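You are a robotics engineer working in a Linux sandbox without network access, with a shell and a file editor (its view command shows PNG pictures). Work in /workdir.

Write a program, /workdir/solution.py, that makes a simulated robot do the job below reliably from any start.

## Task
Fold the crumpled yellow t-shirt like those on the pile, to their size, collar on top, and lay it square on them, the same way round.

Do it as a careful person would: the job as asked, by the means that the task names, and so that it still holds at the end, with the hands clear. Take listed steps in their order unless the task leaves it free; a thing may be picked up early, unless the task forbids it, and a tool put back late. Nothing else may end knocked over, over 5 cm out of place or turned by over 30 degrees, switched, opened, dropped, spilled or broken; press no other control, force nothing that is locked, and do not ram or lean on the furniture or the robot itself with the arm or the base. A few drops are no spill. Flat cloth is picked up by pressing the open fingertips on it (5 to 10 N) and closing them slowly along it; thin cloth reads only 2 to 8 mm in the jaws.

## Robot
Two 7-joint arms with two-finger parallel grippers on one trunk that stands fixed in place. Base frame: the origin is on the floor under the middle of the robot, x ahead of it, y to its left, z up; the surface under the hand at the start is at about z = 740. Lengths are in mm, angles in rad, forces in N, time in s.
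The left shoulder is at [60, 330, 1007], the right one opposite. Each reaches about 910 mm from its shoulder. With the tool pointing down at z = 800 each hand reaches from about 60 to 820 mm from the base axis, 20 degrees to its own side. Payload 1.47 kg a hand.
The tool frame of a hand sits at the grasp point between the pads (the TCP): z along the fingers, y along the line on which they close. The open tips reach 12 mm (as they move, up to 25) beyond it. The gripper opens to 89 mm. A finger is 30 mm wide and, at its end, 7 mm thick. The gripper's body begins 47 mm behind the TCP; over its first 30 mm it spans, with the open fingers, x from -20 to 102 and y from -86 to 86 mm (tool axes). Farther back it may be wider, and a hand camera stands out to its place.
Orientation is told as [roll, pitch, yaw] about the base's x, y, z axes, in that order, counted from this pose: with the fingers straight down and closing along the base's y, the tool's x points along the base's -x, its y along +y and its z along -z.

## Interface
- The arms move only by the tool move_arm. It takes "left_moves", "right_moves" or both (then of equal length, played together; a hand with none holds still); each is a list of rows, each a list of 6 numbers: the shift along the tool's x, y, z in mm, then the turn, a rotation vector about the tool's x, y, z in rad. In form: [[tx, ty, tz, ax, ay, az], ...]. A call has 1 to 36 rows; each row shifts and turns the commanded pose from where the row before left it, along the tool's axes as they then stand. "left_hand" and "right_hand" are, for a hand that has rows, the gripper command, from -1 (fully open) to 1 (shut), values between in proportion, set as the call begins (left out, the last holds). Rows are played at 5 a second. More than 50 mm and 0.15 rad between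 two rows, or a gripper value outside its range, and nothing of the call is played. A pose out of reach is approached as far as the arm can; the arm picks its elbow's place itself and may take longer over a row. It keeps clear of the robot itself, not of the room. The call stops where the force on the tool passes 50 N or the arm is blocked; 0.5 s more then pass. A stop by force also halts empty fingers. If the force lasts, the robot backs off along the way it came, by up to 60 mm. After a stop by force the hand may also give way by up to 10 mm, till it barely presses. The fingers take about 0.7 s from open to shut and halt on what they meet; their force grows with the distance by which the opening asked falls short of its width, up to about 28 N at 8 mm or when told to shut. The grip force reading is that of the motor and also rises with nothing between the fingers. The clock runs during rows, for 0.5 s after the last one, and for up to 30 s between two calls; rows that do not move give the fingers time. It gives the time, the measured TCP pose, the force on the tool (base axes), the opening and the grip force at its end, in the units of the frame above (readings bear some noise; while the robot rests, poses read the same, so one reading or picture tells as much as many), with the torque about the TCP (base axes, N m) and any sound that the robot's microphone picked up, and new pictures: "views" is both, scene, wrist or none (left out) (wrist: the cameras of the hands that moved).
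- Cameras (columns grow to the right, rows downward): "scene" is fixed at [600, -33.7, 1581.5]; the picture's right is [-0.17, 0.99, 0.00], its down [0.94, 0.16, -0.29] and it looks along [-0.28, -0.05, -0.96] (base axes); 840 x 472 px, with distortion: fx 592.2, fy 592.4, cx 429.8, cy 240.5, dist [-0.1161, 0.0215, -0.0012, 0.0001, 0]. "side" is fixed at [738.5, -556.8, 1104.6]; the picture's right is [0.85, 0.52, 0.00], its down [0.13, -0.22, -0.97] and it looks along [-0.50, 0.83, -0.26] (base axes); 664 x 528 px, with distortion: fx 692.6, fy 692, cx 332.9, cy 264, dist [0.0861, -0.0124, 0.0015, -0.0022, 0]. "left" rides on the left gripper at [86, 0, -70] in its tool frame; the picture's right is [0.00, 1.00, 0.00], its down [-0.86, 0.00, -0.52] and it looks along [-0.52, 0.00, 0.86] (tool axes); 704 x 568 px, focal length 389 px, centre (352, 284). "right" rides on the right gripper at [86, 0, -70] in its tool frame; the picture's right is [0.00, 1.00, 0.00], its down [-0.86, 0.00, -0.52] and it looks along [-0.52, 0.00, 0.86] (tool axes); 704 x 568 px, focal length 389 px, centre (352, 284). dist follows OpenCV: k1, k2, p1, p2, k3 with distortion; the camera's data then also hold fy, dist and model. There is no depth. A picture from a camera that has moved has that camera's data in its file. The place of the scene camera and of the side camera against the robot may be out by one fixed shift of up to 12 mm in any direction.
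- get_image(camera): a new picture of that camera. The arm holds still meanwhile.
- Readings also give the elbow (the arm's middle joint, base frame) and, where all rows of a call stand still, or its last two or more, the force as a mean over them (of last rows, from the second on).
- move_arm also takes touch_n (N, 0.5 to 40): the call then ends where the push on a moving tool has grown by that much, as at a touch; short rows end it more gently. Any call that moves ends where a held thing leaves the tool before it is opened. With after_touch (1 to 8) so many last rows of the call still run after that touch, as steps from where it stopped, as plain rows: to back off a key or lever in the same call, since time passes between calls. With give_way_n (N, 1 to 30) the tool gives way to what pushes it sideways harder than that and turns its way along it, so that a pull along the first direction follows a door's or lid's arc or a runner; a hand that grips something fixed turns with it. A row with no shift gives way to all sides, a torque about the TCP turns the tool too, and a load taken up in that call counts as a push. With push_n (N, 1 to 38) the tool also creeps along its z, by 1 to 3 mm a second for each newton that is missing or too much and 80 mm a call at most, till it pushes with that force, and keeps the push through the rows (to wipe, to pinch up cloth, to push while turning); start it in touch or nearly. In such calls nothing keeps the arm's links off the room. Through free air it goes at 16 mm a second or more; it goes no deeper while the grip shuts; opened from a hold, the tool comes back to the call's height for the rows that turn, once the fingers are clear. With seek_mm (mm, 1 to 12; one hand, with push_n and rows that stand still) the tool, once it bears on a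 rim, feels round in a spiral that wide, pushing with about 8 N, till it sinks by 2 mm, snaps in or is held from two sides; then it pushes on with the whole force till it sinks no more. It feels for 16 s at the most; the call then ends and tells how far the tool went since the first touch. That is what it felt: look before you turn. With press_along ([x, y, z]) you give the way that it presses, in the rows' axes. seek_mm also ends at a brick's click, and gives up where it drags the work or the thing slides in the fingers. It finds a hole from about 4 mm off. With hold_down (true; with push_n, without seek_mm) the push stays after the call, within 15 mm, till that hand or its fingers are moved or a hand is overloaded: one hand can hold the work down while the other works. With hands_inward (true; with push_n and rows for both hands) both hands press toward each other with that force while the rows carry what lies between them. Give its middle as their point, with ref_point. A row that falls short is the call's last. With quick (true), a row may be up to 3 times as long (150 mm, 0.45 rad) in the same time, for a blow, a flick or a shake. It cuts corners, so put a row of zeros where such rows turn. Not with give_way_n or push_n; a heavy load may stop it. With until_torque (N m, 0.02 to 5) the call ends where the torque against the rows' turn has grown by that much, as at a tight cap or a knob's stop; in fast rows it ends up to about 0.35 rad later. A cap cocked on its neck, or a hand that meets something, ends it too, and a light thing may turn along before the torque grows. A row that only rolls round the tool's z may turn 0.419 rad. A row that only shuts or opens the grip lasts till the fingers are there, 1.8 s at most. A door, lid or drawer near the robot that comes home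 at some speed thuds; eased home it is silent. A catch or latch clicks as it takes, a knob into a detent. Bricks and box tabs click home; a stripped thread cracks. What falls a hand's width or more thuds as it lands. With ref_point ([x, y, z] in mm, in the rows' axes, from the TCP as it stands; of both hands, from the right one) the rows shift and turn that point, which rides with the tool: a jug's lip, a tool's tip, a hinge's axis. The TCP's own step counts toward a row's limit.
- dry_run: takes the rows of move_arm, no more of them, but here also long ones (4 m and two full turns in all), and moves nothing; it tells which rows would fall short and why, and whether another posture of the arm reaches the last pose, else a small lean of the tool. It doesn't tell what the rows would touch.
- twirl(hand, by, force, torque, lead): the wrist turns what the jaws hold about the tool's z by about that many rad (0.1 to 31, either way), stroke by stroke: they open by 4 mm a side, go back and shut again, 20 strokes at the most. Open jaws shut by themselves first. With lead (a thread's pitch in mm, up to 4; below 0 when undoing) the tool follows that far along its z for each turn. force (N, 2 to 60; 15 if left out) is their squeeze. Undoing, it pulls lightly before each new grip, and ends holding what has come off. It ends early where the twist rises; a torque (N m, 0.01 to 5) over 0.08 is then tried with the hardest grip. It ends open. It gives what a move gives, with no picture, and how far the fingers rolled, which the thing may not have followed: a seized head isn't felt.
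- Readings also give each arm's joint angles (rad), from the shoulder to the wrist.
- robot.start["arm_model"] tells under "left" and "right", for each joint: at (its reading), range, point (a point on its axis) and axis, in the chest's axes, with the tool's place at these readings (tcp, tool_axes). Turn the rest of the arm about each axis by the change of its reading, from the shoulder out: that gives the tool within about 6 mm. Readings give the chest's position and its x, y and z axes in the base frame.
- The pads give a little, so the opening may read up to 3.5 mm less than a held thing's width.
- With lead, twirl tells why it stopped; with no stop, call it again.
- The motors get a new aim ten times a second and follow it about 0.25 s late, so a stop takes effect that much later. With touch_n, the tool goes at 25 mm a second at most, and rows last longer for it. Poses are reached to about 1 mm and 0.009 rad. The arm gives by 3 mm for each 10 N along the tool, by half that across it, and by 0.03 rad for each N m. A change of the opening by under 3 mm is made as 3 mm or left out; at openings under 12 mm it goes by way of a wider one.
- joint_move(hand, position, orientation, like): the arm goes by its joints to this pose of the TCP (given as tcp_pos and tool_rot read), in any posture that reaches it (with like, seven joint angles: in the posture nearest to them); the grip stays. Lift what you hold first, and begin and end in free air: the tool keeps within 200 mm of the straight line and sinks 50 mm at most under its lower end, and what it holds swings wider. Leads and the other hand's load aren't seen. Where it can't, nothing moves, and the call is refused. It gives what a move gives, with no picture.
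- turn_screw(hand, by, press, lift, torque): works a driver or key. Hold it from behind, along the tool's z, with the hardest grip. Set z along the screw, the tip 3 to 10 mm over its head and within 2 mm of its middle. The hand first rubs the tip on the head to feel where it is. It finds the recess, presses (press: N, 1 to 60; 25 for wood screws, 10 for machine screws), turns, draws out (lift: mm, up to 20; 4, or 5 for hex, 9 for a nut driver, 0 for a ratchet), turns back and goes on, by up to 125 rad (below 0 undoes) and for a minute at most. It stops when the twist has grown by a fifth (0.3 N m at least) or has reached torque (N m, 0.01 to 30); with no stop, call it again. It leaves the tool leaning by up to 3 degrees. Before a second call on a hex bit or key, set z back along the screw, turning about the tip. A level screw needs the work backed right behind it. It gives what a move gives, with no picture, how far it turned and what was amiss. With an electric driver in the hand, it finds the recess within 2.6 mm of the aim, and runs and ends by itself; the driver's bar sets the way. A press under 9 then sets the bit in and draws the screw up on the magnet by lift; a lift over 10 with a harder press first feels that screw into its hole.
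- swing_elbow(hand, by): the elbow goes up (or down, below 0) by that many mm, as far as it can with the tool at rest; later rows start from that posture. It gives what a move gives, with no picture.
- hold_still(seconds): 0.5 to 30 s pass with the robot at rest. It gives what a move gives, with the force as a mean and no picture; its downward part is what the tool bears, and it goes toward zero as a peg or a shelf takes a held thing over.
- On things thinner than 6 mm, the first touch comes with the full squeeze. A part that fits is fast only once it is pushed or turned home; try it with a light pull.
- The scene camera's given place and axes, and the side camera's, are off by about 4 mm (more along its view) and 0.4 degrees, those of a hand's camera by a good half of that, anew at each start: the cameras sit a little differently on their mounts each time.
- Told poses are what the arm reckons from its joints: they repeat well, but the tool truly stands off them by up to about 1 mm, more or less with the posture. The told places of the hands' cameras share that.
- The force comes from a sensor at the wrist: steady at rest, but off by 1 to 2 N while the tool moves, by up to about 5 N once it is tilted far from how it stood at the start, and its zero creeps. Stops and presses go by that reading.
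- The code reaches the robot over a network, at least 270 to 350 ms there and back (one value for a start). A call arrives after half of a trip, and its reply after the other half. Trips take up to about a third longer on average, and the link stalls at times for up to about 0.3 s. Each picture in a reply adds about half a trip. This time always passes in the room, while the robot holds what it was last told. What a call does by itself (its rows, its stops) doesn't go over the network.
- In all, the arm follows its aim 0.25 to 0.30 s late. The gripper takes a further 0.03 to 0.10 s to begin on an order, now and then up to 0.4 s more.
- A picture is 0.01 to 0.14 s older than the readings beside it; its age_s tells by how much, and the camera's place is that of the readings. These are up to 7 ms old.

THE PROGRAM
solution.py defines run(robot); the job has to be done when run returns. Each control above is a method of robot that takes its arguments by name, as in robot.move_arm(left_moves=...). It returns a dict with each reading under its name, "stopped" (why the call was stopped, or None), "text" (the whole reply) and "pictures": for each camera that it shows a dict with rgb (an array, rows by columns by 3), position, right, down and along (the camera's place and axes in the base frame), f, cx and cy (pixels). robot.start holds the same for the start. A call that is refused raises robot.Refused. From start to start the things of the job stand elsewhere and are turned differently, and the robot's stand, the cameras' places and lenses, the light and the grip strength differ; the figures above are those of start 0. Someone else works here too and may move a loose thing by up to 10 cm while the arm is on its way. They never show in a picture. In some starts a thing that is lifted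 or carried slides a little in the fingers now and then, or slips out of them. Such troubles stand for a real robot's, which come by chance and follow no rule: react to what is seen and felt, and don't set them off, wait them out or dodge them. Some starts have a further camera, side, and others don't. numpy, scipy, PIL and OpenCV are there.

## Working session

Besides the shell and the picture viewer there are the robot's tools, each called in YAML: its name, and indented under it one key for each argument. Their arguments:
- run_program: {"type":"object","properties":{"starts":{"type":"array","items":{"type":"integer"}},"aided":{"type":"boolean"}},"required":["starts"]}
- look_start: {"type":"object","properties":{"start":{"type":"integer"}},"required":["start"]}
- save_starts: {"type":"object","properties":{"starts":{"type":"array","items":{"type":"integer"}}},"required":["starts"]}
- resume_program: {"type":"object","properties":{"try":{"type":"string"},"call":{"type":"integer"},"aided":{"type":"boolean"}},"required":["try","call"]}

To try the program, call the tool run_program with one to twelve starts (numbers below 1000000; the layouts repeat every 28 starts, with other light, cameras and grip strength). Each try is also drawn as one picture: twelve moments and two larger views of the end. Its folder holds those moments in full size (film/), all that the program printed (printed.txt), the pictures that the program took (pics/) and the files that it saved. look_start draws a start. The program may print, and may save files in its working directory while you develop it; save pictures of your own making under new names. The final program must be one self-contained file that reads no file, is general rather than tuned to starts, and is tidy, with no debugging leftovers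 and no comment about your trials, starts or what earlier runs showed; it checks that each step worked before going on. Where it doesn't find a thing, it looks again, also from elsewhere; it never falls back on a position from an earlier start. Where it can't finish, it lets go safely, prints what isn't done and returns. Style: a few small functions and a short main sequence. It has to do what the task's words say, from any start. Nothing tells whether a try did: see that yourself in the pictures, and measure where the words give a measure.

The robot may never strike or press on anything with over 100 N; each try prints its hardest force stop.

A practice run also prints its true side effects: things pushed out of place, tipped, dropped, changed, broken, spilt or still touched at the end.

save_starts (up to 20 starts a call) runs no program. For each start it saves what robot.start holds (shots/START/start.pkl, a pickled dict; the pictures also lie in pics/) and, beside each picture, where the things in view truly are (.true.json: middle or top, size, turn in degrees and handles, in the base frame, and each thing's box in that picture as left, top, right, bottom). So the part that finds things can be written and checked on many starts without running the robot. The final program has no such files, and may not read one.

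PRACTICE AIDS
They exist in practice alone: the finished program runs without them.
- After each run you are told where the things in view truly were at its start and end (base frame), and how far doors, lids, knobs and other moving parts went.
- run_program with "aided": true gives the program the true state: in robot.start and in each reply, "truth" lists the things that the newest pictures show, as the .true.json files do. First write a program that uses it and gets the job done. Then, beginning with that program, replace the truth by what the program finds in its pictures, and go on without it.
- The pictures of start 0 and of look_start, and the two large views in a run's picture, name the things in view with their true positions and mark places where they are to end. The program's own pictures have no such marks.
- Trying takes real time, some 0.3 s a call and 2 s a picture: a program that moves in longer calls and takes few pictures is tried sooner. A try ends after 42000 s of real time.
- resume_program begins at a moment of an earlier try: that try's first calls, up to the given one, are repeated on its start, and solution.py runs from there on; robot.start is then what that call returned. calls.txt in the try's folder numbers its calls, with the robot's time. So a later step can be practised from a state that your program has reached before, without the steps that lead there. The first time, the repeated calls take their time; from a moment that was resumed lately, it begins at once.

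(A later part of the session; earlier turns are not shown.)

```bash
cd /workdir; cat dev/main.py
```

```text
"""Folds the crumpled t-shirt and lays it on the pile.

The shirt is hung by its sleeves and laid out back up, lifted by the hem till the collar falls
open, folded at both sides and in half, and then carried by that fold onto the pile, which turns
it collar up. A hand's pose is [x, y, z of the fingertips, heading, lean, roll]: the fingers
close across the heading, lean points them along it and roll to its left.
"""
import cv2
import numpy as np
from scipy import ndimage, optimize
from scipy.spatial.transform import Rotation

PI = np.pi
HANDS = ("left", "right")
SIDE = {"left": 1, "right": -1}
FLIP = np.diag([1.0, -1.0, -1.0])
TABLE = 740.0
PILE_HEIGHT = 41.0
FINGERTIP = 25.0
CELL = 2.0
GRID = np.float32(np.stack(np.meshgrid(np.arange(100, 1160, CELL), np.arange(-900, 900, CELL), indexing="ij"), -1))
# Half the shirt's outline: mm down from the top of the collar, mm across from the middle.
PATTERN = np.array([(14, 0), (11, 30), (0, 58), (10, 65), (52, 155), (90, 217), (135, 261), (212, 205), (201, 172)], float)
LENGTH, HALF_WIDTH, HALF_FOLDED = 475, 169, 108
# The path on which hanging cloth is laid down taut: share of the way left, share of the height.
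LAY = np.array([(1.0, 1.04), (0.79, 0.93), (0.54, 0.70), (0.29, 0.38), (0.10, 0.11)])


class Setback(Exception):
    """A step didn't work."""


# ---- Geometry

def unit(angle):
    return np.array([np.cos(angle), np.sin(angle)])


def bearing(vector):
    return float(np.arctan2(vector[1], vector[0]))


def nearest(angle, to, period=2 * PI):
    return angle + period * np.round((to - angle) / period)


def place(frame, points):
    """Points given in a frame (x, y, turn) on the table, in the base frame."""
    return np.asarray(points, float) @ np.array([unit(frame[2]), unit(frame[2] + PI / 2)]) + frame[:2]


def within(frame, points):
    """The reverse of place."""
    return (points - frame[:2]) @ np.array([unit(frame[2]), unit(frame[2] + PI / 2)]).T


def pose(xy, height, heading=0.0, lean=0.0, roll=0.0):
    return np.array([*xy, TABLE + height, heading, lean, roll], float)


def shifted(p, xy=(0, 0), up=0.0, tilt=(0, 0)):
    """The pose moved, and its fingers tilted towards a direction on the table."""
    return p + [*xy, up, 0, unit(p[3]) @ tilt, unit(p[3] + PI / 2) @ tilt]


def turned(p, by):
    """The pose with another heading, the fingers pointing as before."""
    return np.array([*p[:3], p[3] + by, *within(np.array([0, 0, by]), p[4:])])


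def tool(p):
    """The TCP and the tool's axes."""
    axes = Rotation.from_euler("ZXY", [p[3], p[5], -p[4]]).as_matrix() @ FLIP
    return p[:3] - FINGERTIP * axes[:, 2], axes


def attitude(axes):
    heading, roll, pitch = Rotation.from_matrix(axes @ FLIP).as_euler("ZXY")
    return heading, -pitch, roll


def outward(hand, xy):
    return bearing([xy[0] - 60, xy[1] - 330 * SIDE[hand]])


def spare_reach(hand, p):
    tcp, axes = tool(p)
    wrist = tcp - 247 * axes[:, 2] - [60, 330 * SIDE[hand], 1007]
    along = wrist @ axes[:, 2]
    return 649 - np.hypot(along, np.linalg.norm(wrist - along * axes[:, 2]) - 76)


def reachable(hand, p, free=(4, 5)):
    """The pose, tilted just so far that the arm is neither stretched nor cramped."""
    p, margin = p.copy(), np.clip(0.25 * (p[2] - TABLE) - 4, 10, 32)
    p[3] = np.clip(p[3], outward(hand, p) - 2.85, outward(hand, p) + 2.85)
    for _ in range(40):
        now = spare_reach(hand, p)
        lack = np.clip(now, margin, 445) - now
        if abs(lack) < 0.5:
            break
        slope = np.array([100 * (spare_reach(hand, p + 0.01 * np.eye(6)[i]) - now) * (i in free) for i in range(6)])
        size = np.linalg.norm(slope)
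        if size < 25:
            break
        p += np.clip(lack / size, -0.05, 0.05) * slope / size
    return p


def pinch_pose(hand, xy, heading, lean=0.0):
    """Both fingertips on the table; far out, the hand turns a little so that leaning gains reach."""
    towards = nearest(outward(hand, xy), heading) - heading
    for give in np.arange(0, 0.65, 0.1):
        p = reachable(hand, pose(xy, 8, heading + np.clip(towards, -give, give), lean), free=(4,))
        if spare_reach(hand, p) > 9 and p[4] < max(lean, 0.5) + give + 0.01:
            break
    return shifted(p, up=15 * abs(np.sin(p[4])))


def view_pose(hand, target, apart, lean):
    """The hand's camera high over the table, looking at it from the hand's own side."""
    aim = np.array([target[0], target[1] + SIDE[hand] * apart, TABLE])
    for k in np.arange(0, 1, 0.04):
        camera = (1 - k) * (aim + [0, 0, 590]) + k * np.array([400, SIDE[hand] * 250, 1200])
        axes = Rotation.align_vectors([aim - camera], [[0, 0, -1]])[0].as_matrix() @ tool(pose((0, 0), 0, -SIDE[hand] * PI / 2, lean))[1]
        p = np.array([*(camera - axes @ [86, 0, -70 - FINGERTIP]), *attitude(axes)])
        if spare_reach(hand, p) > 25:
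            break
    return p


def subdivide(paths, steps, turn):
    """Paths (hands x stations x 6) with stations put in, so that no row is too long."""
    stations, limits = [paths[:, 0]], []
    for a, b, step in zip(paths.swapaxes(0, 1), paths.swapaxes(0, 1)[1:], steps):
        swing = max(Rotation.from_matrix(tool(p)[1].T @ tool(q)[1]).magnitude() for p, q in zip(a, b))
        swing = max(swing, np.linalg.norm((b - a)[:, 3:], axis=1).max())
        way = np.linalg.norm((b - a)[:, :3], axis=1).max() + FINGERTIP * np.linalg.norm((b - a)[:, 4:], axis=1).max()
        n = int(np.ceil(max(way / step, swing / turn, 0.5)))
        stations += list(np.linspace(a, b, n + 1)[1:])
        limits += [step] * n
    return np.stack(stations, 1), np.array(limits)


def rows(path):
    frames = [tool(p) for p in path]
    return [[*map(float, a.T @ (q - p)), *map(float, Rotation.from_matrix(a.T @ b).as_rotvec())]
            for (p, a), (q, b) in zip(frames, frames[1:])]


# ---- The arms

class Arms:
    def __init__(self, robot):
        self.robot, self.read, self.at, self.holding = robot, dict(robot.start), {}, set()
        for hand in HANDS:
            self.sync(hand)

    def sync(self, hand):
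        axes = Rotation.from_euler("xyz", self.read[hand + "_tool_rot"]).as_matrix() @ np.diag([-1.0, 1.0, -1.0])
        tip = self.read[hand + "_tcp_pos"] + FINGERTIP * axes[:, 2]
        heading, lean, roll = attitude(axes)
        wound = outward(hand, tip) + SIDE[hand] * self.read[hand + "_joint angles"][6]
        self.at[hand] = np.array([*tip, nearest(heading, wound), lean, roll])

    def move(self, goals, step=48, rest=0, opening=None, **options):
        """Takes each hand through its pose or poses, and checks that it still has what it held."""
        paths = np.array([[self.at[hand], *np.atleast_2d(goal)] for hand, goal in goals.items()])
        paths, steps = subdivide(paths, [step] * (paths.shape[1] - 1), 0.125)
        paths = np.array([[p if np.allclose(p, path[0]) else reachable(hand, p) for p in path] for hand, path in zip(goals, paths)])
        paths = subdivide(paths, np.minimum(1.25 * steps, 49.5), 0.148)[0]
        paths = np.concatenate([paths] + [paths[:, -1:]] * rest, 1)
        if opening is not None:
            options.update({hand + "_hand": 1 - 2 * opening / 89 for hand in goals})
        for first in range(0, paths.shape[1] - 1, 36):
            parts = dict(zip(goals, paths[:, first:first + 37]))
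            reply = self.robot.move_arm(**{hand + "_moves": rows(part) for hand, part in parts.items()}, **options)
            self.read.update(reply)
            off = {hand: np.linalg.norm(tool(part[-1])[0] - reply[hand + "_tcp_pos"]) for hand, part in parts.items()}
            for hand, part in parts.items():
                self.at[hand] = part[-1]
                if reply["stopped"] or "push_n" in options or off[hand] > 6:
                    self.sync(hand)
            note(self, reply, goals)  #DEV
            if GHOST: self.holding = set()  #DEV
            if any(reply[hand + "_opening"] < 0.5 for hand in self.holding):
                raise Setback("the shirt slipped from the fingers")
            if reply["stopped"] or max(off.values()) > 15:
                return False
        return True

    def stay(self, hands, count, **options):
        self.move({hand: self.at[hand] for hand in hands}, rest=count - 1, **options)

    def twisted(self, hand):
        joints = self.read[hand + "_joint angles"]
        return abs(joints[2]) > 1.2 or abs(joints[4]) > 1.6 or abs(joints[0] + SIDE[hand] * outward(hand, self.at[hand])) > 1.1

    def unwind(self, hand, p):
        """Goes to the pose by the joints, elbow up."""
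        p = reachable(hand, p)
        (tcp, axes), out = tool(p), outward(hand, p)
        try:
            self.read.update(self.robot.joint_move(
                hand=hand, position=tcp.tolist(), like=[-SIDE[hand] * out, 0.2, 0, 1.5, 0, 1.3, float(SIDE[hand] * (p[3] - out))],
                orientation=Rotation.from_matrix(axes @ np.diag([-1.0, 1.0, -1.0])).as_euler("xyz").tolist()))
        except self.robot.Refused:
            log('      ! unwind refused')  #DEV
            return
        self.sync(hand)
        note(self, self.read, [hand], False)  #DEV

    def go(self, poses, **options):
        """Moves empty hands through the air; an arm that twists itself up or falls short goes by its joints."""
        for hand in filter(self.twisted, poses):
            self.unwind(hand, poses[hand])
        arrived = self.move(poses, **options)
        astray = [hand for hand in poses if self.twisted(hand) or not arrived]
        for hand in astray:
            self.unwind(hand, poses[hand])
        if astray:
            self.move(poses)

    def pinch(self, poses, width, push=6):
        """Presses the open fingertips on the cloth and shuts them; a hand that missed tries wider."""
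        for attempt in range(2):
            self.go({hand: shifted(p, up=30 if attempt else 80) for hand, p in poses.items()}, opening=width + 12 * attempt)
            self.move(poses)
            if GHOST: return  #DEV
            for _ in range(3):
                self.stay(poses, 3, push_n=push)
                if all(self.read[hand + "_ft_force"][2] > 0.5 * push for hand in poses):
                    break
            self.stay(poses, 1, push_n=push, opening=0)
            self.holding |= {hand for hand in poses if self.read[hand + "_opening"] > 1}
            poses = {hand: p for hand, p in poses.items() if hand not in self.holding}
            if not poses:
                return
            log('      ! missed', list(poses))  #DEV
        raise Setback("the fingers didn't catch the cloth")

    def release(self, hands, width=30, stroke=None):
        """Opens the fingers and draws them out, stroking the cloth's edge flat if asked."""
        self.holding -= set(hands)
        self.stay(hands, 1, opening=width)
        out = {hand: shifted(self.at[hand], stroke, 8) if stroke is not None else
               self.at[hand] - [*(45 * tool(self.at[hand])[1][:, 2]), 0, 0, 0] for hand in hands}
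        self.move({hand: [p, shifted(p, up=60)] for hand, p in out.items()})

    def look(self, target, hands=HANDS, apart=150, lean=0.33):
        self.go({hand: view_pose(hand, target, apart, lean) for hand in hands}, opening=89)
        if GHOST: return []  #DEV
        pictures = [self.robot.get_image(camera=hand)["pictures"][hand] for hand in hands]
        keep(self, pictures)  #DEV
        return pictures


class Hold:
    """Both hands on one taut line of the cloth, moved as one."""

    def __init__(self, arms, slack=0.0):
        left, right = arms.at["left"][:2], arms.at["right"][:2]
        self.arms, self.middle, self.width = arms, (left + right) / 2, np.linalg.norm(left - right) - slack
        self.turn = nearest(bearing(left - right) - PI / 2, 0)
        self.grips = {hand: (arms.at[hand][3] - self.turn, arms.at[hand][4]) for hand in HANDS}

    def station(self, hand, middle, height, turn=0.0, tilt=0.0):
        heading, lean = self.grips[hand]
        p = pose(middle + SIDE[hand] * self.width / 2 * unit(turn + PI / 2), height, turn + heading, lean)
        return shifted(p, tilt=tilt * unit(turn))

    def carry(self, stations, **options):
        self.arms.move({hand: [self.station(hand, *s) for s in stations] for hand in HANDS}, **options)


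# ---- Seeing

def colours(picture, height):
    """What lies where on a level plane, by its colour."""
    ray = np.dstack([GRID, np.full(GRID.shape[:2], TABLE + height)]) - picture["position"]
    depth = np.maximum(ray @ picture["along"], 1)
    column, row = (np.float32(picture[c] + picture["f"] * (ray @ picture[axis]) / depth) for c, axis in (("cx", "right"), ("cy", "down")))
    rgb = cv2.remap(cv2.GaussianBlur(picture["rgb"], (0, 0), 0.7), column, row, cv2.INTER_LINEAR)
    r, g, b = np.moveaxis(np.log(np.float32(rgb) + 6), -1, 0)
    tint, seen, mat = np.dstack([(r + g) / 2 - b, g - r]), rgb.max(-1) > 20, (-0.19, 0.23)
    for spread in (0.25, 0.15, 0.1):
        alike = seen & (np.linalg.norm(tint - mat, axis=-1) < spread)
        mat = np.median(tint[alike], 0) if alike.any() else mat
    warm, green = np.moveaxis(tint - mat, -1, 0)
    printed = (warm > 0.64) & (green > -0.08)
    return {"shirt": (warm > 0.68) & (green < -0.18) | printed, "print": printed,
            "pile": (green > 0.19) & (green / 2 + warm > -0.05) & (warm < 0.45), "mat": seen & (warm < 0.15) & (np.abs(green) < 0.14)}


def patch(pictures, kind, height, region=True):
    """The largest patch of one kind that no picture shows to be something lower."""
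    if GHOST: return ghost_mask(kind)  #DEV
    views = [colours(picture, height) for picture in pictures]
    lower = {"shirt": ("mat", "pile"), "pile": ("mat",)}.get(kind, ())
    mask = np.any([v[kind] for v in views], 0) & ~np.any([v[other] for v in views for other in lower], 0) & region
    mask = cv2.morphologyEx(cv2.medianBlur(np.uint8(mask), 3), cv2.MORPH_CLOSE, np.ones((3, 3), np.uint8))
    contours = cv2.findContours(mask, cv2.RETR_EXTERNAL, cv2.CHAIN_APPROX_NONE)[0]
    filled = np.zeros_like(mask)
    if contours:
        cv2.drawContours(filled, [max(contours, key=cv2.contourArea)], 0, 1, -1)
    if filled.sum() * CELL ** 2 < 8000:
        raise Setback(f"the {kind} isn't to be seen")
    return filled > 0


def tip(points, score, inset=18):
    """Where to pinch the point of the outline that scores highest, and the way it points."""
    end = points[np.argmax(score)]
    way = bearing(end - points[np.linalg.norm(points - end, axis=1) < 55].mean(0))
    return end - inset * unit(way), way


def trace(corners, step):
    corners = np.asarray(corners, float)
    return np.vstack([np.linspace(a, b, max(1, round(np.linalg.norm(b - a) / step)), endpoint=False) for a, b in zip(corners, corners[1:])])


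def match(mask, edge, inner, about):
    """The frame, turned about so, in which a piece of the pattern lies on the outline, and each point's miss."""
    depth = CELL * (cv2.distanceTransform(np.uint8(mask), cv2.DIST_L2, 5) - cv2.distanceTransform(np.uint8(~mask), cv2.DIST_L2, 5))

    def miss(points, order=1):
        return ndimage.map_coordinates(depth, np.moveaxis((points - GRID[0, 0]) / CELL, -1, 0), order=order, mode="nearest")

    rim, tries = GRID[mask & ~ndimage.binary_erosion(mask)][::3], []
    for turn in about + np.radians(np.arange(-30, 31, 3)):
        turned = place([0, 0, turn], np.vstack([edge, inner]))
        for k in (len(edge) // 4, 3 * len(edge) // 4):
            off = miss(rim[:, None] + (turned - turned[k]), 0)
            cost = np.minimum(np.abs(off[:, :len(edge)]), 20).mean(1) + 20 * (off[:, len(edge):] < 0).mean(1)
            tries.append((cost.min(), *(rim[cost.argmin()] - turned[k]), turn))
    best = min((optimize.least_squares(lambda f: miss(place(f, edge)), t[1:], loss="cauchy", f_scale=3, x_scale=[1, 1, 0.005])
                for t in sorted(tries)[:6]), key=lambda fit: fit.cost)
    return best.x, np.minimum(np.abs(best.fun), 30)


def find_hem(mask, about):
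    edge = trace([(320, HALF_WIDTH), (LENGTH, HALF_WIDTH), (LENGTH, -HALF_WIDTH), (320, -HALF_WIDTH)], 12)
    frame, miss = match(mask, edge, [(260, 120), (260, -120), (420, 100), (420, -100)], about)
    log('hem', frame, miss.mean())  #DEV
    return frame, miss.mean()


def find_body(mask, about, halves):
    """The shirt's frame, given how far it reaches to each side, and the misses at its top and below."""
    top, below = [], []
    for side, half in halves.items():
        reach = min(half, 150) - 10
        top.append(trace([*PATTERN[:4], (10 + (reach - 65) * 0.467, reach)], 6) * [1, side])
        below.append(trace([(230 if half > 150 else 60, half), (LENGTH, half), (LENGTH, 0)], 14) * [1, side])
    frame, miss = match(mask, np.vstack(top + below), [(80, 60), (80, -60), (400, 60), (400, -60)], about)
    count = sum(map(len, top))
    log('body', frame, miss[:count].mean(), miss[count:].mean())  #DEV
    return frame, miss[:count].mean(), miss[count:].mean()


def centre_line(mask, frame, first, last):
    """The frame moved onto the middle of a strip, and the strip's edges from first to last."""
    inside, along = within(frame, GRID[mask]), np.linspace(first, last, 7)
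    cuts = [inside[np.abs(inside[:, 0] - u) < 8, 1] for u in along]
    if not all(map(len, cuts)):
        raise Setback("the folds didn't come out as they should")
    edges = np.array([(cut.max(), cut.min()) for cut in cuts])
    log('edges', edges.T.round())  #DEV
    slope, offset = np.polyfit(along, edges.mean(1), 1)
    return np.array([*place(frame, (0, offset)), frame[2] + slope]), edges - (offset + slope * along)[:, None]


def find_pile(pictures):
    middle, _, angle = cv2.minAreaRect(GRID[patch(pictures, "pile", PILE_HEIGHT - 6)])
    log('pile', np.array(middle), angle)  #DEV
    return np.array([*middle, nearest(np.radians(angle), 0, PI / 2)])


class Room:
    """Where the pile is, and where there is room on the mat."""

    def __init__(self, arms):
        expect('heap')  #DEV
        heap = GRID[patch([arms.robot.start["pictures"][hand] for hand in HANDS], "shirt", 20)].mean(0)
        pictures = arms.look((520, heap[1] - 100))
        self.arms, self.pile = arms, find_pile(pictures)
        (self.near, right), (_, self.left) = np.percentile(GRID[patch(pictures, "mat", 0)], [0.3, 99.7], 0)
        self.clear = GRID[..., 1] > right - 30
        middle = np.clip(45, self.pile[1] + 400, self.left - 290)
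        self.collar = np.array([max(self.near - 25, 270 - 0.3 * max(middle - 100, 0)), middle])
        log('room', self.near, self.left, self.collar)  #DEV

    def shirt(self, target, height=4, **view):
        return patch(self.arms.look(target, **view), "shirt", height, self.clear)

    def body(self, expected, halves):
        expect(expected, halves)  #DEV
        mask = self.shirt(place(expected, (LENGTH / 2, 0)), 4 if min(halves.values()) > HALF_FOLDED else 8)
        return (mask, *find_body(mask, expected[2], halves))


# ---- The steps

def take_sleeves(arms, room):
    """Hangs the shirt by its outermost tip, trails it on the table and pinches the tail's right end."""
    points = GRID[room.shirt((room.near + 290, room.pile[1] + 450))]
    xy, way = tip(points, np.linalg.norm(points - points.mean(0), axis=1) + 0.1 * points[:, 1])
    across = np.clip(-130, room.pile[1] + 290, room.left - 440)
    start, drag = np.array([max(room.near + 80, 320, 230 - 0.7 * across), across]), 0.6
    arms.go({"right": pose((380, min(start[1] - 330, -300)), 360, 0.8, 0.2)})
    arms.pinch({"left": pinch_pose("left", xy, nearest(way, 0))}, 40)
    arms.move({"left": [shifted(arms.at["left"], up=100), pose(start, 600, 0.1, 1)]}, rest=2)
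    arms.move({"left": [pose(start + far * unit(drag), *rest) for far, *rest in ((185, 555, 0.4, 1), (370, 480, 0.6, 1), (560, 370, 0.2, 0.85))]}, step=40)
    expect('tail', start + 330 * unit(drag))  #DEV
    points = GRID[room.shirt(start + 330 * unit(drag), hands=["right"], apart=230, lean=0.6)]
    xy, way = tip(points, points @ unit(drag + PI + 0.4))
    p = pinch_pose("right", xy, nearest(way, 0.8, PI), 0.25)
    arms.go({"right": shifted(p, (-40, -130), 130)})
    arms.pinch({"right": p}, 40)


def lay_out(arms, room):
    """Stretches the shirt between its sleeves and lays it down towards the robot."""
    end, drop = np.array([max(room.collar[0] + 100, room.near + 90), room.collar[1]]), 355
    hold = Hold(arms)
    hold.grips = {hand: (nearest(PI / 2, heading, PI), 0) for hand, (heading, _) in hold.grips.items()}
    hold.width = min(hold.width, 430)
    if GHOST: hold.width = 430  #DEV
    arms.move({hand: [shifted(arms.at[hand], up=70 * (hand == "right")), hold.station(hand, end + (260, 0), drop + 20)] for hand in HANDS})
    if GHOST: arms.move({hand: shifted(arms.at[hand], (0, SIDE[hand] * 35)) for hand in HANDS})  #DEV
    if GHOST: return hold.__setattr__('width', 495), hold.carry([(end + (left * (drop + 25), 0), high * drop) for left, high in LAY] + [(end, 14)]), arms.release(HANDS)  #DEV
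    arms.move({hand: shifted(arms.at[hand], (0, SIDE[hand] * 130)) for hand in HANDS}, step=5, touch_n=3)
    hold.width = Hold(arms, 5).width
    log('width', hold.width)  #DEV
    hold.carry([(end + (left * (drop + 25), 0), high * drop) for left, high in LAY] + [(end, 14)], step=40)
    arms.release(HANDS)


def open_collar(arms, room):
    """Lifts the hem till the top of the shirt, which lies folded back, falls open; lays it down again."""
    expect('laid', np.r_[room.collar - (40, 0), 0])  #DEV
    mask = room.shirt(room.collar + (260, 0))
    hem, miss = find_hem(mask, 0)
    if miss > 7:
        raise Setback("the shirt didn't spread out")
    inside = within(hem, GRID[mask])
    fold = inside[np.abs(inside[:, 1]) < 60, 0].min()
    log('fold', fold)  #DEV
    arms.pinch({hand: pinch_pose(hand, place(hem, (LENGTH - 20, SIDE[hand] * 148)), hem[2], 0.2) for hand in HANDS}, 32)
    hold, end = Hold(arms, -2), room.collar + (LENGTH - 20, 0)
    top, height = place(hem, (fold + V['du'], 0)), (LENGTH - 20 - fold + V['dz']) / LAY[0, 1]
    hold.carry([(hold.middle + left * (top - hold.middle), 8 + high * height, hold.turn) for left, high in LAY[::-1]], step=35, rest=3)
    hold.carry([(end + left * (top - end), high * height, left * hold.turn) for left, high in LAY[1:]] + [(end, 14)], step=35)
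    arms.release(HANDS)


def lift_shoulders(arms, mask, body):
    """Lifts the shoulders a little, so that a collar that has rolled under springs out."""
    inside = within(body, GRID[mask])
    tops = {hand: inside[np.abs(inside[:, 1] - SIDE[hand] * 150) < 10, 0].min() for hand in HANDS}
    arms.pinch({hand: pinch_pose(hand, place(body, (tops[hand] + 22, SIDE[hand] * 150)), body[2], 0.25) for hand in HANDS}, 30)
    hold = Hold(arms, -4)
    hold.carry([(hold.middle + 0.3 * V['lift'] * unit(body[2]), V['lift'], hold.turn, -0.5)], step=20, rest=2)
    snap(arms, 'shoulders')  #DEV
    hold.carry([(hold.middle - back * unit(body[2]), height, hold.turn, tilt) for back, height, tilt in ((0, 40, -0.5), (12, 14, 0))], step=20)
    arms.release(HANDS)


def arc(p, line, out, share, rise, tilt=0.0):
    """The pose after that share of half a turn about a fold line; out points from the line to the pose."""
    radius, angle = (p[:2] - line) @ out, share * PI
    p = turned(p, 2 * share * (nearest(bearing(out) + PI / 2, p[3], PI) - p[3]))
    p = shifted(p, radius * (np.cos(angle) - 1) * out, tilt=tilt * out)
    p[2] = TABLE + 8 + 0.85 * radius * np.sin(angle) + (rise - 8) * share
    return p


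def fold_side(arms, mask, body, side, drag):
    """Turns one side over by its sleeve and hem corner, after drawing the shirt that far to this side."""
    near, far = HANDS[::side]
    out = side * unit(body[2] + PI / 2)
    points = GRID[mask][within(body, GRID[mask])[:, 0] < 230]
    sleeve = tip(points, points @ (out - 0.3 * unit(body[2])), 21)[0]
    inside = within(body, GRID[mask])
    edge = (side * inside[np.abs(inside[:, 0] - V['grip']) < 12, 1]).max()
    arms.pinch({near: pinch_pose(near, sleeve, body[2], np.interp(sleeve[0], (400, 500), (0.25, 0.6))),
                far: pinch_pose(far, place(body, (V['grip'], side * (edge - 16))), body[2], 0.1)}, 32)
    line, start = place(body, (0, side * (HALF_FOLDED + 9))), dict(arms.at)

    def station(hand, share, tilt, slide=drag):
        return shifted(arc(start[hand], line, out, share, 24, tilt), slide * out)

    stations = [(0.15, 0)] + [(share, drag) for share in np.linspace(0.15, 1, 8)]
    arms.move({far: [station(far, share, 0.7 * share, slide) for share, slide in stations],
               near: [station(near, min(share, 0.75), -0.25 * share, slide) for share, slide in stations]}, step=25)
    snap(arms, 'over')  #DEV
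    arms.release([far])
    arms.go({far: pose(place(body, (330, -side * 330)), 300, body[2], 0.3)})
    arms.move({near: [station(near, 0.87, 0.3), station(near, 1, 0.6)]}, step=25)
    arms.release([near], stroke=-V['wipe'] * out)
    return body + [*(drag * out), 0]


def fold_sides(arms, room):
    halves = {1: HALF_WIDTH, -1: HALF_WIDTH}
    mask, body, top, below = room.body(np.array([*room.collar, 0]), halves)
    if top > 4.5 or GHOST:
        lift_shoulders(arms, mask, body)
        mask, body, top, below = room.body(body, halves)
    if top > 16 or below > 18:
        raise Setback("the shirt doesn't lie flat")
    first = -1 if body[1] > -10 else 1
    goal = np.clip(first * 45, room.pile[1] + 290, room.left - 185)
    for side, drag in ((first, max(first * (goal - body[1]), 0)), (-first, 0)):
        body = fold_side(arms, mask, body, side, drag)
        halves[side] = HALF_FOLDED
        mask, body, top, below = room.body(body, halves)
    return mask, body


def fold_half(arms, mask, body):
    """Turns the hem over onto the collar."""
    body, edges = centre_line(mask, body, 70, LENGTH - 25)
    arms.pinch({hand: pinch_pose(hand, place(body, (LENGTH - 22, edge - SIDE[hand] * 24)), body[2] - SIDE[hand] * PI / 2, 0.55)
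                for hand, edge in zip(HANDS, edges[-1])}, 38, 7)
    line, out, start = place(body, (V['line'], 0)), unit(body[2]), dict(arms.at)
    arms.move({hand: [arc(start[hand], line, out, share, 46, V['htilt'] * share) for share in np.linspace(0, 1, 9)[1:]] for hand in HANDS}, step=25)
    snap(arms, 'half')  #DEV
    arms.release(HANDS)
    return body


def slide_pile(arms, pile, to):
    """Pushes the pile sideways by its foot, with the open fingers; to the right they reach in under what lies on it."""
    way, lean, height, contact = (1, 0, -5, 131) if to > pile[1] else (-1, 0.75, 6, 110)
    start, end = (pose((pile[0], y - way * gap), height, way * PI / 2, lean) for y, gap in ((pile[1], contact + 25), (to, contact)))
    arms.go({"right": shifted(start, up=140)}, opening=89)
    arms.move({"right": start})
    arms.move({"right": end}, step=14)
    snap(arms, 'slid')  #DEV
    arms.move({"right": [shifted(end, (0, -way * 25)), shifted(end, (0, -way * 25), 140)]})
    if GHOST: D['slid'] = to - PILES[LAYOUT][1]  #DEV


def fetch_pile(arms, room):
    """Slides the pile to where the left hand reaches over all of it; returns where it lies."""
    arms.go({"left": view_pose("left", (450, max(room.pile[1] + 400, 0)), 150, 0.33)})
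    room.pile = pile = find_pile(arms.look(room.pile[:2], ["right"], 0))
    for shift in range(0, 300, 10):
        if spare_reach("left", reachable("left", pose(pile[:2] + (135, 85 + shift), 300, -PI / 2, 0.6))) > 24:
            break
    if shift:
        slide_pile(arms, pile, pile[1] + shift + 20)
        pile = find_pile(arms.look(pile[:2] + (0, shift + 20), ["right"], 0))
    return pile


def stack(arms, room, body, pile):
    """Lifts the packet by its fold and lays it on the pile from the far edge to the near one."""
    expect('packet', body)  #DEV
    mask = room.shirt(place(body, (160, 0)), 15)
    spine = np.percentile(within(body, GRID[mask])[:, 0], 99)
    body, edges = centre_line(mask, body, 80, spine - 15)
    log('spine', spine)  #DEV
    grips = {hand: place(body, (spine - V['inset'], edge - SIDE[hand] * 22)) for hand, edge in zip(HANDS, edges[-1])}
    arms.go({"right": pose(grips["right"] - (60, 100), 260, 0.3 - PI / 2)})
    arms.pinch({hand: pinch_pose(hand, grips[hand], body[2] - PI / 2, lean) for hand, lean in zip(HANDS, (0.6, -0.1))}, 44, 7)
    hold = Hold(arms, -3)
    hold.carry([(hold.middle - back * unit(body[2]), height, hold.turn) for back, height in ((20, 90), (60, 190), (100, 300))], step=30, rest=2)
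    snap(arms, 'spine')  #DEV

    def station(left, height):
        return place(pile, (230 * left - 95, 0)), PILE_HEIGHT + height, pile[2], V['stilt'] * (1 - left)

    hold.carry([station(1, 262)], step=30, rest=3)
    hold.carry([station(left, 8 + high * 228) for left, high in LAY] + [station(0, 24)], step=25)
    snap(arms, 'on')  #DEV
    arms.release(HANDS, 36, stroke=-35 * unit(pile[2]) if V['stroke'] else None)
    arms.move({"left": shifted(arms.at["left"], (0, 100), 80)})
    arms.go({"left": pose((480, max(pile[1] + 550, 150)), 360, -PI / 2, 0.3)})


def run(robot):
    arms = Arms(robot)
    room = Room(arms)
    try:
        take_sleeves(arms, room)
        lay_out(arms, room)
        open_collar(arms, room)
        body = fold_half(arms, *fold_sides(arms, room))
        pile = fetch_pile(arms, room)
        stack(arms, room, body, pile)
        if pile[1] > room.pile[1]:
            slide_pile(arms, pile, room.pile[1])
        arms.look(room.pile[:2], ["right"], 0)
        snap(arms, 'end')  #DEV
    except Setback as why:
        print("Not done:", why)
        log('      ! setback', why)  #DEV
        arms.release(HANDS)
```

```bash
cd /workdir; cat dev/harness.py dev/var.py; cat dev/bang.sh dev/sum.sh dev/crop.py dev/two.py dev/side.py
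```

```text
# ======== dev harness
import time, pickle, os, re, inspect
LOG = open('log.txt', 'a')
def log(*a): print(*[np.round(x, 2).tolist() if isinstance(x, (np.ndarray, float, np.floating)) else x for x in a], file=LOG, flush=True)
START = int((re.findall(r'start(\d+)', os.getcwd()) or [0])[0]); LAYOUT = START % 28
PILES={0:(491,-438),1:(491,-338),2:(541,-338),3:(491,-538),4:(541,-488),5:(491,-338),6:(541,-338),7:(441,-88),8:(491,-438),9:(441,-488),10:(491,-638),11:(491,-438),12:(441,-338),13:(591,-438),14:(491,-238),15:(491,-438),16:(541,-388),17:(441,-388),18:(491,-638),19:(491,-438),20:(491,-488),21:(441,-188),22:(441,-288),23:(591,-538),24:(441,-388),25:(491,-438),26:(591,-438),27:(641,-288)}
HEAPS={0: [562, -3, 540, 141], 1: [471, 67, 450, 211], 2: [632, 141, 648, 287], 3: [516, -102, 565, 35], 4: [522, -3, 507, 143], 5: [496, 166, 501, 312], 6: [533, 54, 526, 200], 7: [487, 427, 527, 568], 8: [483, -25, 492, 120], 9: [428, -56, 420, 90], 10: [554, -242, 545, -96], 11: [583, -15, 606, 130], 12: [484, 50, 461, 194], 13: [581, -29, 596, 117], 14: [471, 208, 438, 350], 15: [520, -47, 480, 94], 16: [561, 4, 604, 144], 17: [553, 94, 503, 231], 18: [572, -162, 621, -24], 19: [462, -10, 412, 127], 20: [475, -86, 416, 48], 21: [472, 316, 452, 460], 22: [410, 160, 458, 298], 23: [598, -144, 624, 0], 24: [508, 65, 566, 199], 25: [473, -4, 530, 130], 26: [594, -13, 647, 123], 27: [645, 217, 638, 363]}
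D = dict(n=0, k=0, t0=time.time(), truth={}, expect=None)
def where():
    names = [f.function for f in inspect.stack(0)[1:]]
    names = names[:names.index('job')] if 'job' in names else names
    return '.'.join(n for n in names[::-1] if n not in ('note', 'move', 'keep', 'stay', 'carry', 'shirt', 'body', 'run', 'snap') and n[0] != '<')
def take(rep):
    for t in rep.get('truth') or []: D['truth'][t['name'].replace('folded ', '').split()[0]] = t
def note(arms, rep, hands, text=True):
    L = arms.read
    log(f"[{D['n']}] {'L%d ' % LAYOUT if GHOST else ''}{where()} t={L['t']}",
        *[f"| {h[0]} {np.round(arms.at[h][:3]).astype(int).tolist()} {np.round(arms.at[h][3:],2).tolist()} F{L[h+'_ft_force']} o{L[h+'_opening']}" + f" J{np.round(L[h+'_joint angles'],1).tolist()}"  for h in hands])
    extra = [l for l in rep.get('text', '').split('\n') if text and not l.startswith(('left_', 'right_', 't:', 'chest')) and 'joints allow' not in l and 'so far' not in l and 'as much as was asked' not in l]
    if extra: log('      !', ' / '.join(extra).replace('out of reach, approached as far as the arm can', '')[:400])
    y = D['truth'].get('yellow')
    if y and not GHOST: log('      truth', np.array(y['own_corners']).astype(int).tolist(), 'neck', np.array(y['neck']).astype(int).tolist(), 'top', y['top_z'], 'open', y['lies_open'])
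def save(arms, pictures, name):
    D['k'] += 1
    pics = {c: dict(p, rgb=cv2.imencode('.jpg', p['rgb'], [1, 97])[1]) for c, p in pictures.items()}
    pickle.dump(dict(pictures=pics, truth=D['truth'], call=D['n'], pose=arms.at), open(f"v{D['k']:02d}_{name}.pkl", 'wb'))
def keep(arms, pictures):
    if not GHOST: save(arms, dict(zip(HANDS[-len(pictures):], pictures)), ([w for w in where().split('.') if w not in ('look', '')] or ['final'])[-1].strip('_'))
def snap(arms, name):
    if not GHOST and 'side' in arms.robot.start['pictures']: save(arms, arms.robot.get_image(camera='side')['pictures'], name)
def expect(*a): D['expect'] = a
def ghost_mask(kind):
    e = D['expect']; m = np.zeros(GRID.shape[:2], np.uint8)
    if kind == 'pile': poly = place([*PILES[LAYOUT], 0], [(116, 105), (116, -105), (-116, -105), (-116, 105)]) + (0, D['slid'])
    elif kind == 'mat': poly = place([*PILES[LAYOUT], 0], [(449, 843), (449, -172), (-251, -172), (-251, 843)])
    elif isinstance(e[0], str) and e[0] == 'heap':
        c, t = np.array(HEAPS[LAYOUT], float).reshape(2, 2); poly = place([*c, bearing(t - c)], [(146, 0), (0, 100), (-100, 0), (0, -100)])
    elif isinstance(e[0], str) and e[0] == 'tail': poly = place([*e[1], 0.6], [(-20, 0), (100, 70), (100, -70)])
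    elif isinstance(e[0], str) and e[0] == 'laid': poly = place(e[1], [(140, 250), (200, 169), (475, 169), (475, -169), (200, -169), (140, -250)])
    elif isinstance(e[0], str): poly = place(e[1], [(0, 108), (240, 108), (240, -108), (0, -108)])
    else:
        half = {s: np.array([*PATTERN, (475, 169)] if h > 150 else [*PATTERN[:4], (30, h), (475, h)]) * [1, s] for s, h in e[1].items()}
        poly = place(e[0], np.vstack([half[1], half[-1][::-1]]))
    cv2.fillPoly(m, [np.int32(np.round((poly - GRID[0, 0]) / CELL))[:, ::-1].copy()], 1)
    return m > 0
class Proxy:
    def __init__(s, r): s.r = r; s.start = r.start; s.Refused = r.Refused; take(r.start)
    def __getattr__(s, name):
        def call(**kw):
            rep = getattr(s.r, name)(**kw); D['n'] += 1; take(rep); return rep
        return call
_run = run
def job(robot): _run(robot)
def run(robot):
    global LAYOUT, TABLE, PILE_HEIGHT
    log('variant', V); p = Proxy(robot)
    if not GHOST: return job(p)
    TABLE = 810.0; PILE_HEIGHT = 20.0
    for LAYOUT in GHOSTS[START]:
        D['slid'] = 0; job(p); p.start = dict(p.start, **{k: v for k, v in p.get_image(camera='left').items() if k != 'pictures'})
        p.start.update({k: v for k, v in p.hold_still(seconds=0.5).items() if k != 'pictures'})
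GHOST = False
ORDER = [0, 2, 3, 4, 7, 10, 12, 13, 14, 21, 23, 27]
K = ORDER.index(START) if START in ORDER else START
V = dict(dz=(-25, -10)[K // 6 % 2], du=(0, -15)[K // 3 % 2], lift=(65, 90, 115)[K % 3], grip=(450, 420, 390)[(K + 1) % 3], wipe=(45, 25)[K % 2],
         line=(256, 264)[K // 2 % 2], htilt=(0, 0.3)[K // 4 % 2], inset=(20, 12)[K // 3 % 2], stilt=(0.3, 0.7)[K % 2], stroke=K // 2 % 2 == 0)
if START in (7, 27, 21): V['grip'] = 390 if START != 21 else 420
GHOSTS = {27: [7], 55: [10], 83: [27], 111: [0]}
if START in (55, 83, 111): V['grip'] = 400
#!/bin/bash
for d in /workdir/runs/$1_*; do grep -v '^ *truth' $d/log.txt | grep -B1 -E '^ +!' | grep -v '^--' | sed -E 's/F\[[^]]*\] o[0-9.]+//g; s/ t=[0-9.]+//; s/the arm would meet/meets/g; s/; the commanded pose.*//; s/row [0-9]+ \(row/(row/g; s/, /,/g; s/  +/ /g' | if [ -z "$4" ]; then sed -E 's/J\[[^]]*\]//g'; else cat; fi | awk '/^ !/{print prev $0; prev=""; next}{prev=$0}' | cut -c1-${3:-250} | head -${2:-4} | sed "s/^/${d##*start}: /"; done
#!/bin/bash
for d in $(ls -d /workdir/runs/$1_* | sort -t t -k3 -n); do echo ${d##*start} $(grep -E "^($2)" $d/log.txt | sed -E "s/np.float[0-9]+//g; s/([0-9]\.[0-9]{2})[0-9]+/\1/g; s/([0-9]{2})\.[0-9]+/\1/g; s/ +/ /g; s/'//g; s/, /,/g; s/: /:/g" | tr '\n' ' ' | cut -c1-${3:-300}); done
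import sys
sys.path.insert(0,'/workdir/dev')
from show import *
# crop.py OUT cols w half what(neck|centre|0..3) files : raw-ish ortho from the single best camera
out,cols,w,half,what=sys.argv[1],int(sys.argv[2]),int(sys.argv[3]),int(sys.argv[4]),sys.argv[5]; ims=[]
for f in sys.argv[6:]:
    d=lp(f); P=d['pictures']
    if 'side' in P or 'scene' in P: ims.append(list(P.values())[0]['rgb'][:,:,::-1].copy()); continue
    t=d['truth']['yellow']; c=np.array(t[what] if what in t else t['own_corners'][int(what)],float)
    z=t['centre'][2]+12
    p=min(P.values(),key=lambda p:abs(p['position'][1]-c[1])); s=2*half/w
    x=(c[0]-half,c[0]+half); y=(c[1]-half,c[1]+half)
    im=ortho(p,z,x,y,s); im=np.clip(im*(212/np.percentile(im[...,0],97)),0,255).astype(np.uint8)
    im=grid(im,x,y,s,50)
    cv2.putText(im,f"top {t['top_z']:.0f}",(5,im.shape[0]-6),0,0.5,(255,255,255),1)
    ims.append(im[:,:,::-1].copy())
mont(ims,out,cols,w,[f.replace('runs/','')[:-4] for f in sys.argv[6:]])
import sys
sys.path.insert(0,'/workdir/dev')
from show import *
# two.py OUT cols w halfx halfy z files : mosaic centred on the shirt, at plane z
out,cols,w,hx,hy,z=sys.argv[1],*map(int,sys.argv[2:7]); ims=[]
for f in sys.argv[7:]:
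    d=lp(f); t=d['truth']['yellow']; P=np.array(t['own_corners']+[t['neck']]); c=[(P[:,0].max()+P[:,0].min())/2,t['centre'][1]]
    s=2*hy/w; x=(c[0]-hx,c[0]+hx); y=(c[1]-hy,c[1]+hy)
    im=mosaic(d,x,y,s,z); im=np.clip(im*(212/np.percentile(im[...,0],97)),0,255).astype(np.uint8); im=grid(im,x,y,s)
    cv2.putText(im,f"top {t['top_z']:.0f}",(5,im.shape[0]-6),0,0.5,(255,255,255),1); ims.append(im[:,:,::-1].copy())
mont(ims,out,cols,w,[f.replace('runs/','').replace('start','')[:-4] for f in sys.argv[7:]])
import sys
sys.path.insert(0,'/workdir/dev')
from show import *
# side.py OUT cols w half files : side camera cropped round the shirt (or hands)
out,cols,w,half=sys.argv[1],*map(int,sys.argv[2:5]); ims=[]
for f in sys.argv[5:]:
    d=lp(f); p=d['pictures']['side']; c=np.array(d['truth']['yellow']['centre'],float)
    if 'shoulders' in f or 'half' in f or 'over' in f: c=(d['pose']['left'][:3]+d['pose']['right'][:3])/2
    u,v=project(p,c); r=half*p['f']/((c-p['position'])@p['along'])
    M=np.array([[w/(2*r),0,w/2-u*w/(2*r)],[0,w/(2*r),w*.4-v*w/(2*r)]])
    ims.append(cv2.warpAffine(p['rgb'][:,:,::-1].copy(),M,(w,int(w*.8)),flags=cv2.INTER_CUBIC))
mont(ims,out,cols,w,[f.replace('runs/','').replace('start','')[:-4] for f in sys.argv[5:]])
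```

```bash
cd /workdir; ls runs/022_start4; dev/sum.sh 022 'variant|width|fold|body|spine|pile|room' 420; python3 dev/crop.py /tmp/a.png 4 380 170 centre runs/022_start{0,2,4,7,12,13,14,21,23,27}/v*_final.pkl
```

```text
calls.txt
film.png
log.txt
printed.txt
solution.py
v01_init.pkl
v02_take_sleeves.pkl
v03_take_sleeves.pkl
v04_open_collar.pkl
v05_fold_sides.pkl
v06_shoulders.pkl
v07_fold_sides.pkl
v08_over.pkl
v09_fold_sides.pkl
v10_over.pkl
v11_fold_sides.pkl
v12_half.pkl
v13_fetch_pile.pkl
v14_slid.pkl
v15_fetch_pile.pkl
v16_stack.pkl
v17_spine.pkl
v18_on.pkl
v19_slid.pkl
v20_final.pkl
v21_end.pkl
0 variant {dz:-25,du:0,lift:65,grip:420,wipe:45,line:256,htilt:0,inset:20,stilt:0.3,stroke:True} pile [490,-437] 1.04 room 242 402 [270,45] width 502 fold 182 body [276,37,0.01] 8.65 4.96 body [263,41,0.01] 2.44 6.07 body [278,-30,-0.03] 2.03 3.92 body [281,0.03,-0.09] 3.00 9.38 pile [490,-437] 1.19 spine 240
2 variant {dz:-25,du:0,lift:90,grip:390,wipe:25,line:256,htilt:0,inset:20,stilt:0.7,stroke:True} pile [538,-334] 1.36 room 292 506 [270,65] width 476 fold 185 body [254,81,-0.06] 4.28 9.14 body [251,-40,-0.07] 6.90 5.07 body [261,-46,-0.05] 6.84 6.36 pile [539,-335] 1.08 spine 242
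3 variant {dz:-25,du:0,lift:115,grip:450,wipe:45,line:264,htilt:0,inset:20,stilt:0.3,stroke:False} pile [489,-533] 90 room 240 310 [270,20] width 493 fold 139 body [264,30,-0.03] 4.63 4.75
4 variant {dz:-25,du:-15,lift:65,grip:420,wipe:25,line:264,htilt:0,inset:12,stilt:0.7,stroke:False} pile [543,-487] 1.33 room 294 350 [270,45] width 502 fold 134 body [276,35,0.02] 6.28 9.51 body [258,50,-0.01] 8.05 3.18 body [262,-38,-0.04] 8.67 2.66 body [272,-43,-0.02] 6.28 7.48 pile [541,-487] 1.04 pile [537,-393] 5.19 spine 247
7 variant {dz:-25,du:-15,lift:90,grip:390,wipe:45,line:256,htilt:0.3,inset:12,stilt:0.3,stroke:True} pile [440,-87] 90 room 190 760 [206,313] width 499 fold 134 body [203,318,-0.01] 9.89 5.90 body [190,329,-0.05] 6.80 7.96 body [189,208,-0.07] 4.63 2.99 body [172,214,-0.15] 3.17 4.26 pile [439,-118] 7.13 spine 239
10 variant {dz:-25,du:-15,lift:115,grip:450,wipe:25,line:256,htilt:0.3,inset:12,stilt:0.7,stroke:True} pile [493,-636] 90 room 246 208 [270,-82] width 517
12 variant {dz:-10,du:0,lift:65,grip:420,wipe:45,line:264,htilt:0.3,inset:20,stilt:0.3,stroke:False} pile [438,-338] 90 room 188 502 [270,62] width 515 fold 125 body [267,51,0.01] 8.56 3.58 body [261,58,-0.0] 8.31 2.98 body [265,-45,-0.01] 7.65 3.30 body [265,-39,-0.01] 8.07 5.53 pile [438,-339] 90 spine 244
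13 variant {dz:-10,du:0,lift:90,grip:390,wipe:25,line:264,htilt:0.3,inset:20,stilt:0.7,stroke:False} pile [590,-432] 0.0 room 344 400 [319,45] width 491 fold 123 body [319,51,-0.02] 12 5.07 body [311,42,-0.0] 10 3.45 body [322,-6.69,-0.11] 4.42 6.88 body [323,-14,-0.08] 5.71 4.69 pile [591,-433] 90 pile [584,-344] 4.09 spine 252
14 variant {dz:-10,du:0,lift:115,grip:450,wipe:45,line:256,htilt:0,inset:20,stilt:0.3,stroke:True} pile [489,-235] 90 room 240 608 [250,165] width 518 fold 134 body [244,171,-0.02] 6.86 5.65 body [220,170,-0.02] 4.40 8.89 body [218,62,-0.04] 2.08 6.40 body [226,65,-0.04] 3.75 5.30 pile [489,-237] 1.06 spine 232
21 variant {dz:-10,du:-15,lift:65,grip:420,wipe:25,line:256,htilt:0,inset:12,stilt:0.7,stroke:True} pile [444,-185] 1.02 room 192 652 [235,214] width 509 fold 122 body [231,207,0.01] 4.17 3.71 body [237,121,-0.04] 2.50 4.36 body [240,135,-0.08] 2.56 6.84 pile [444,-189] 1.1 spine 242
23 variant {dz:-10,du:-15,lift:90,grip:390,wipe:45,line:264,htilt:0,inset:12,stilt:0.3,stroke:False} pile [588,-539] 1.15 room 342 304 [317,14] width 515 fold 119 body [327,-10,0.07] 10 7.17 body [314,16,0.01] 5.88 3.99 body [318,-36,-0.01] 3.95 2.74 body [321,-38,0.01] 5.32 2.80 pile [587,-539] 1.17 pile [582,-356] 5.19 spine 250
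27 variant {dz:-10,du:-15,lift:115,grip:390,wipe:25,line:264,htilt:0,inset:12,stilt:0.7,stroke:False} pile [637,-285] 90 room 394 550 [369,115] width 480 fold 133 body [386,119,-0.02] 8.89 9.47 body [365,131,-0.05] 4.92 3.66 body [363,7.7,-0.05] 5.80 4.07 body [363,-4.73,-0.01] 5.78 5.84 pile [639,-286] 1.1 spine 252
```

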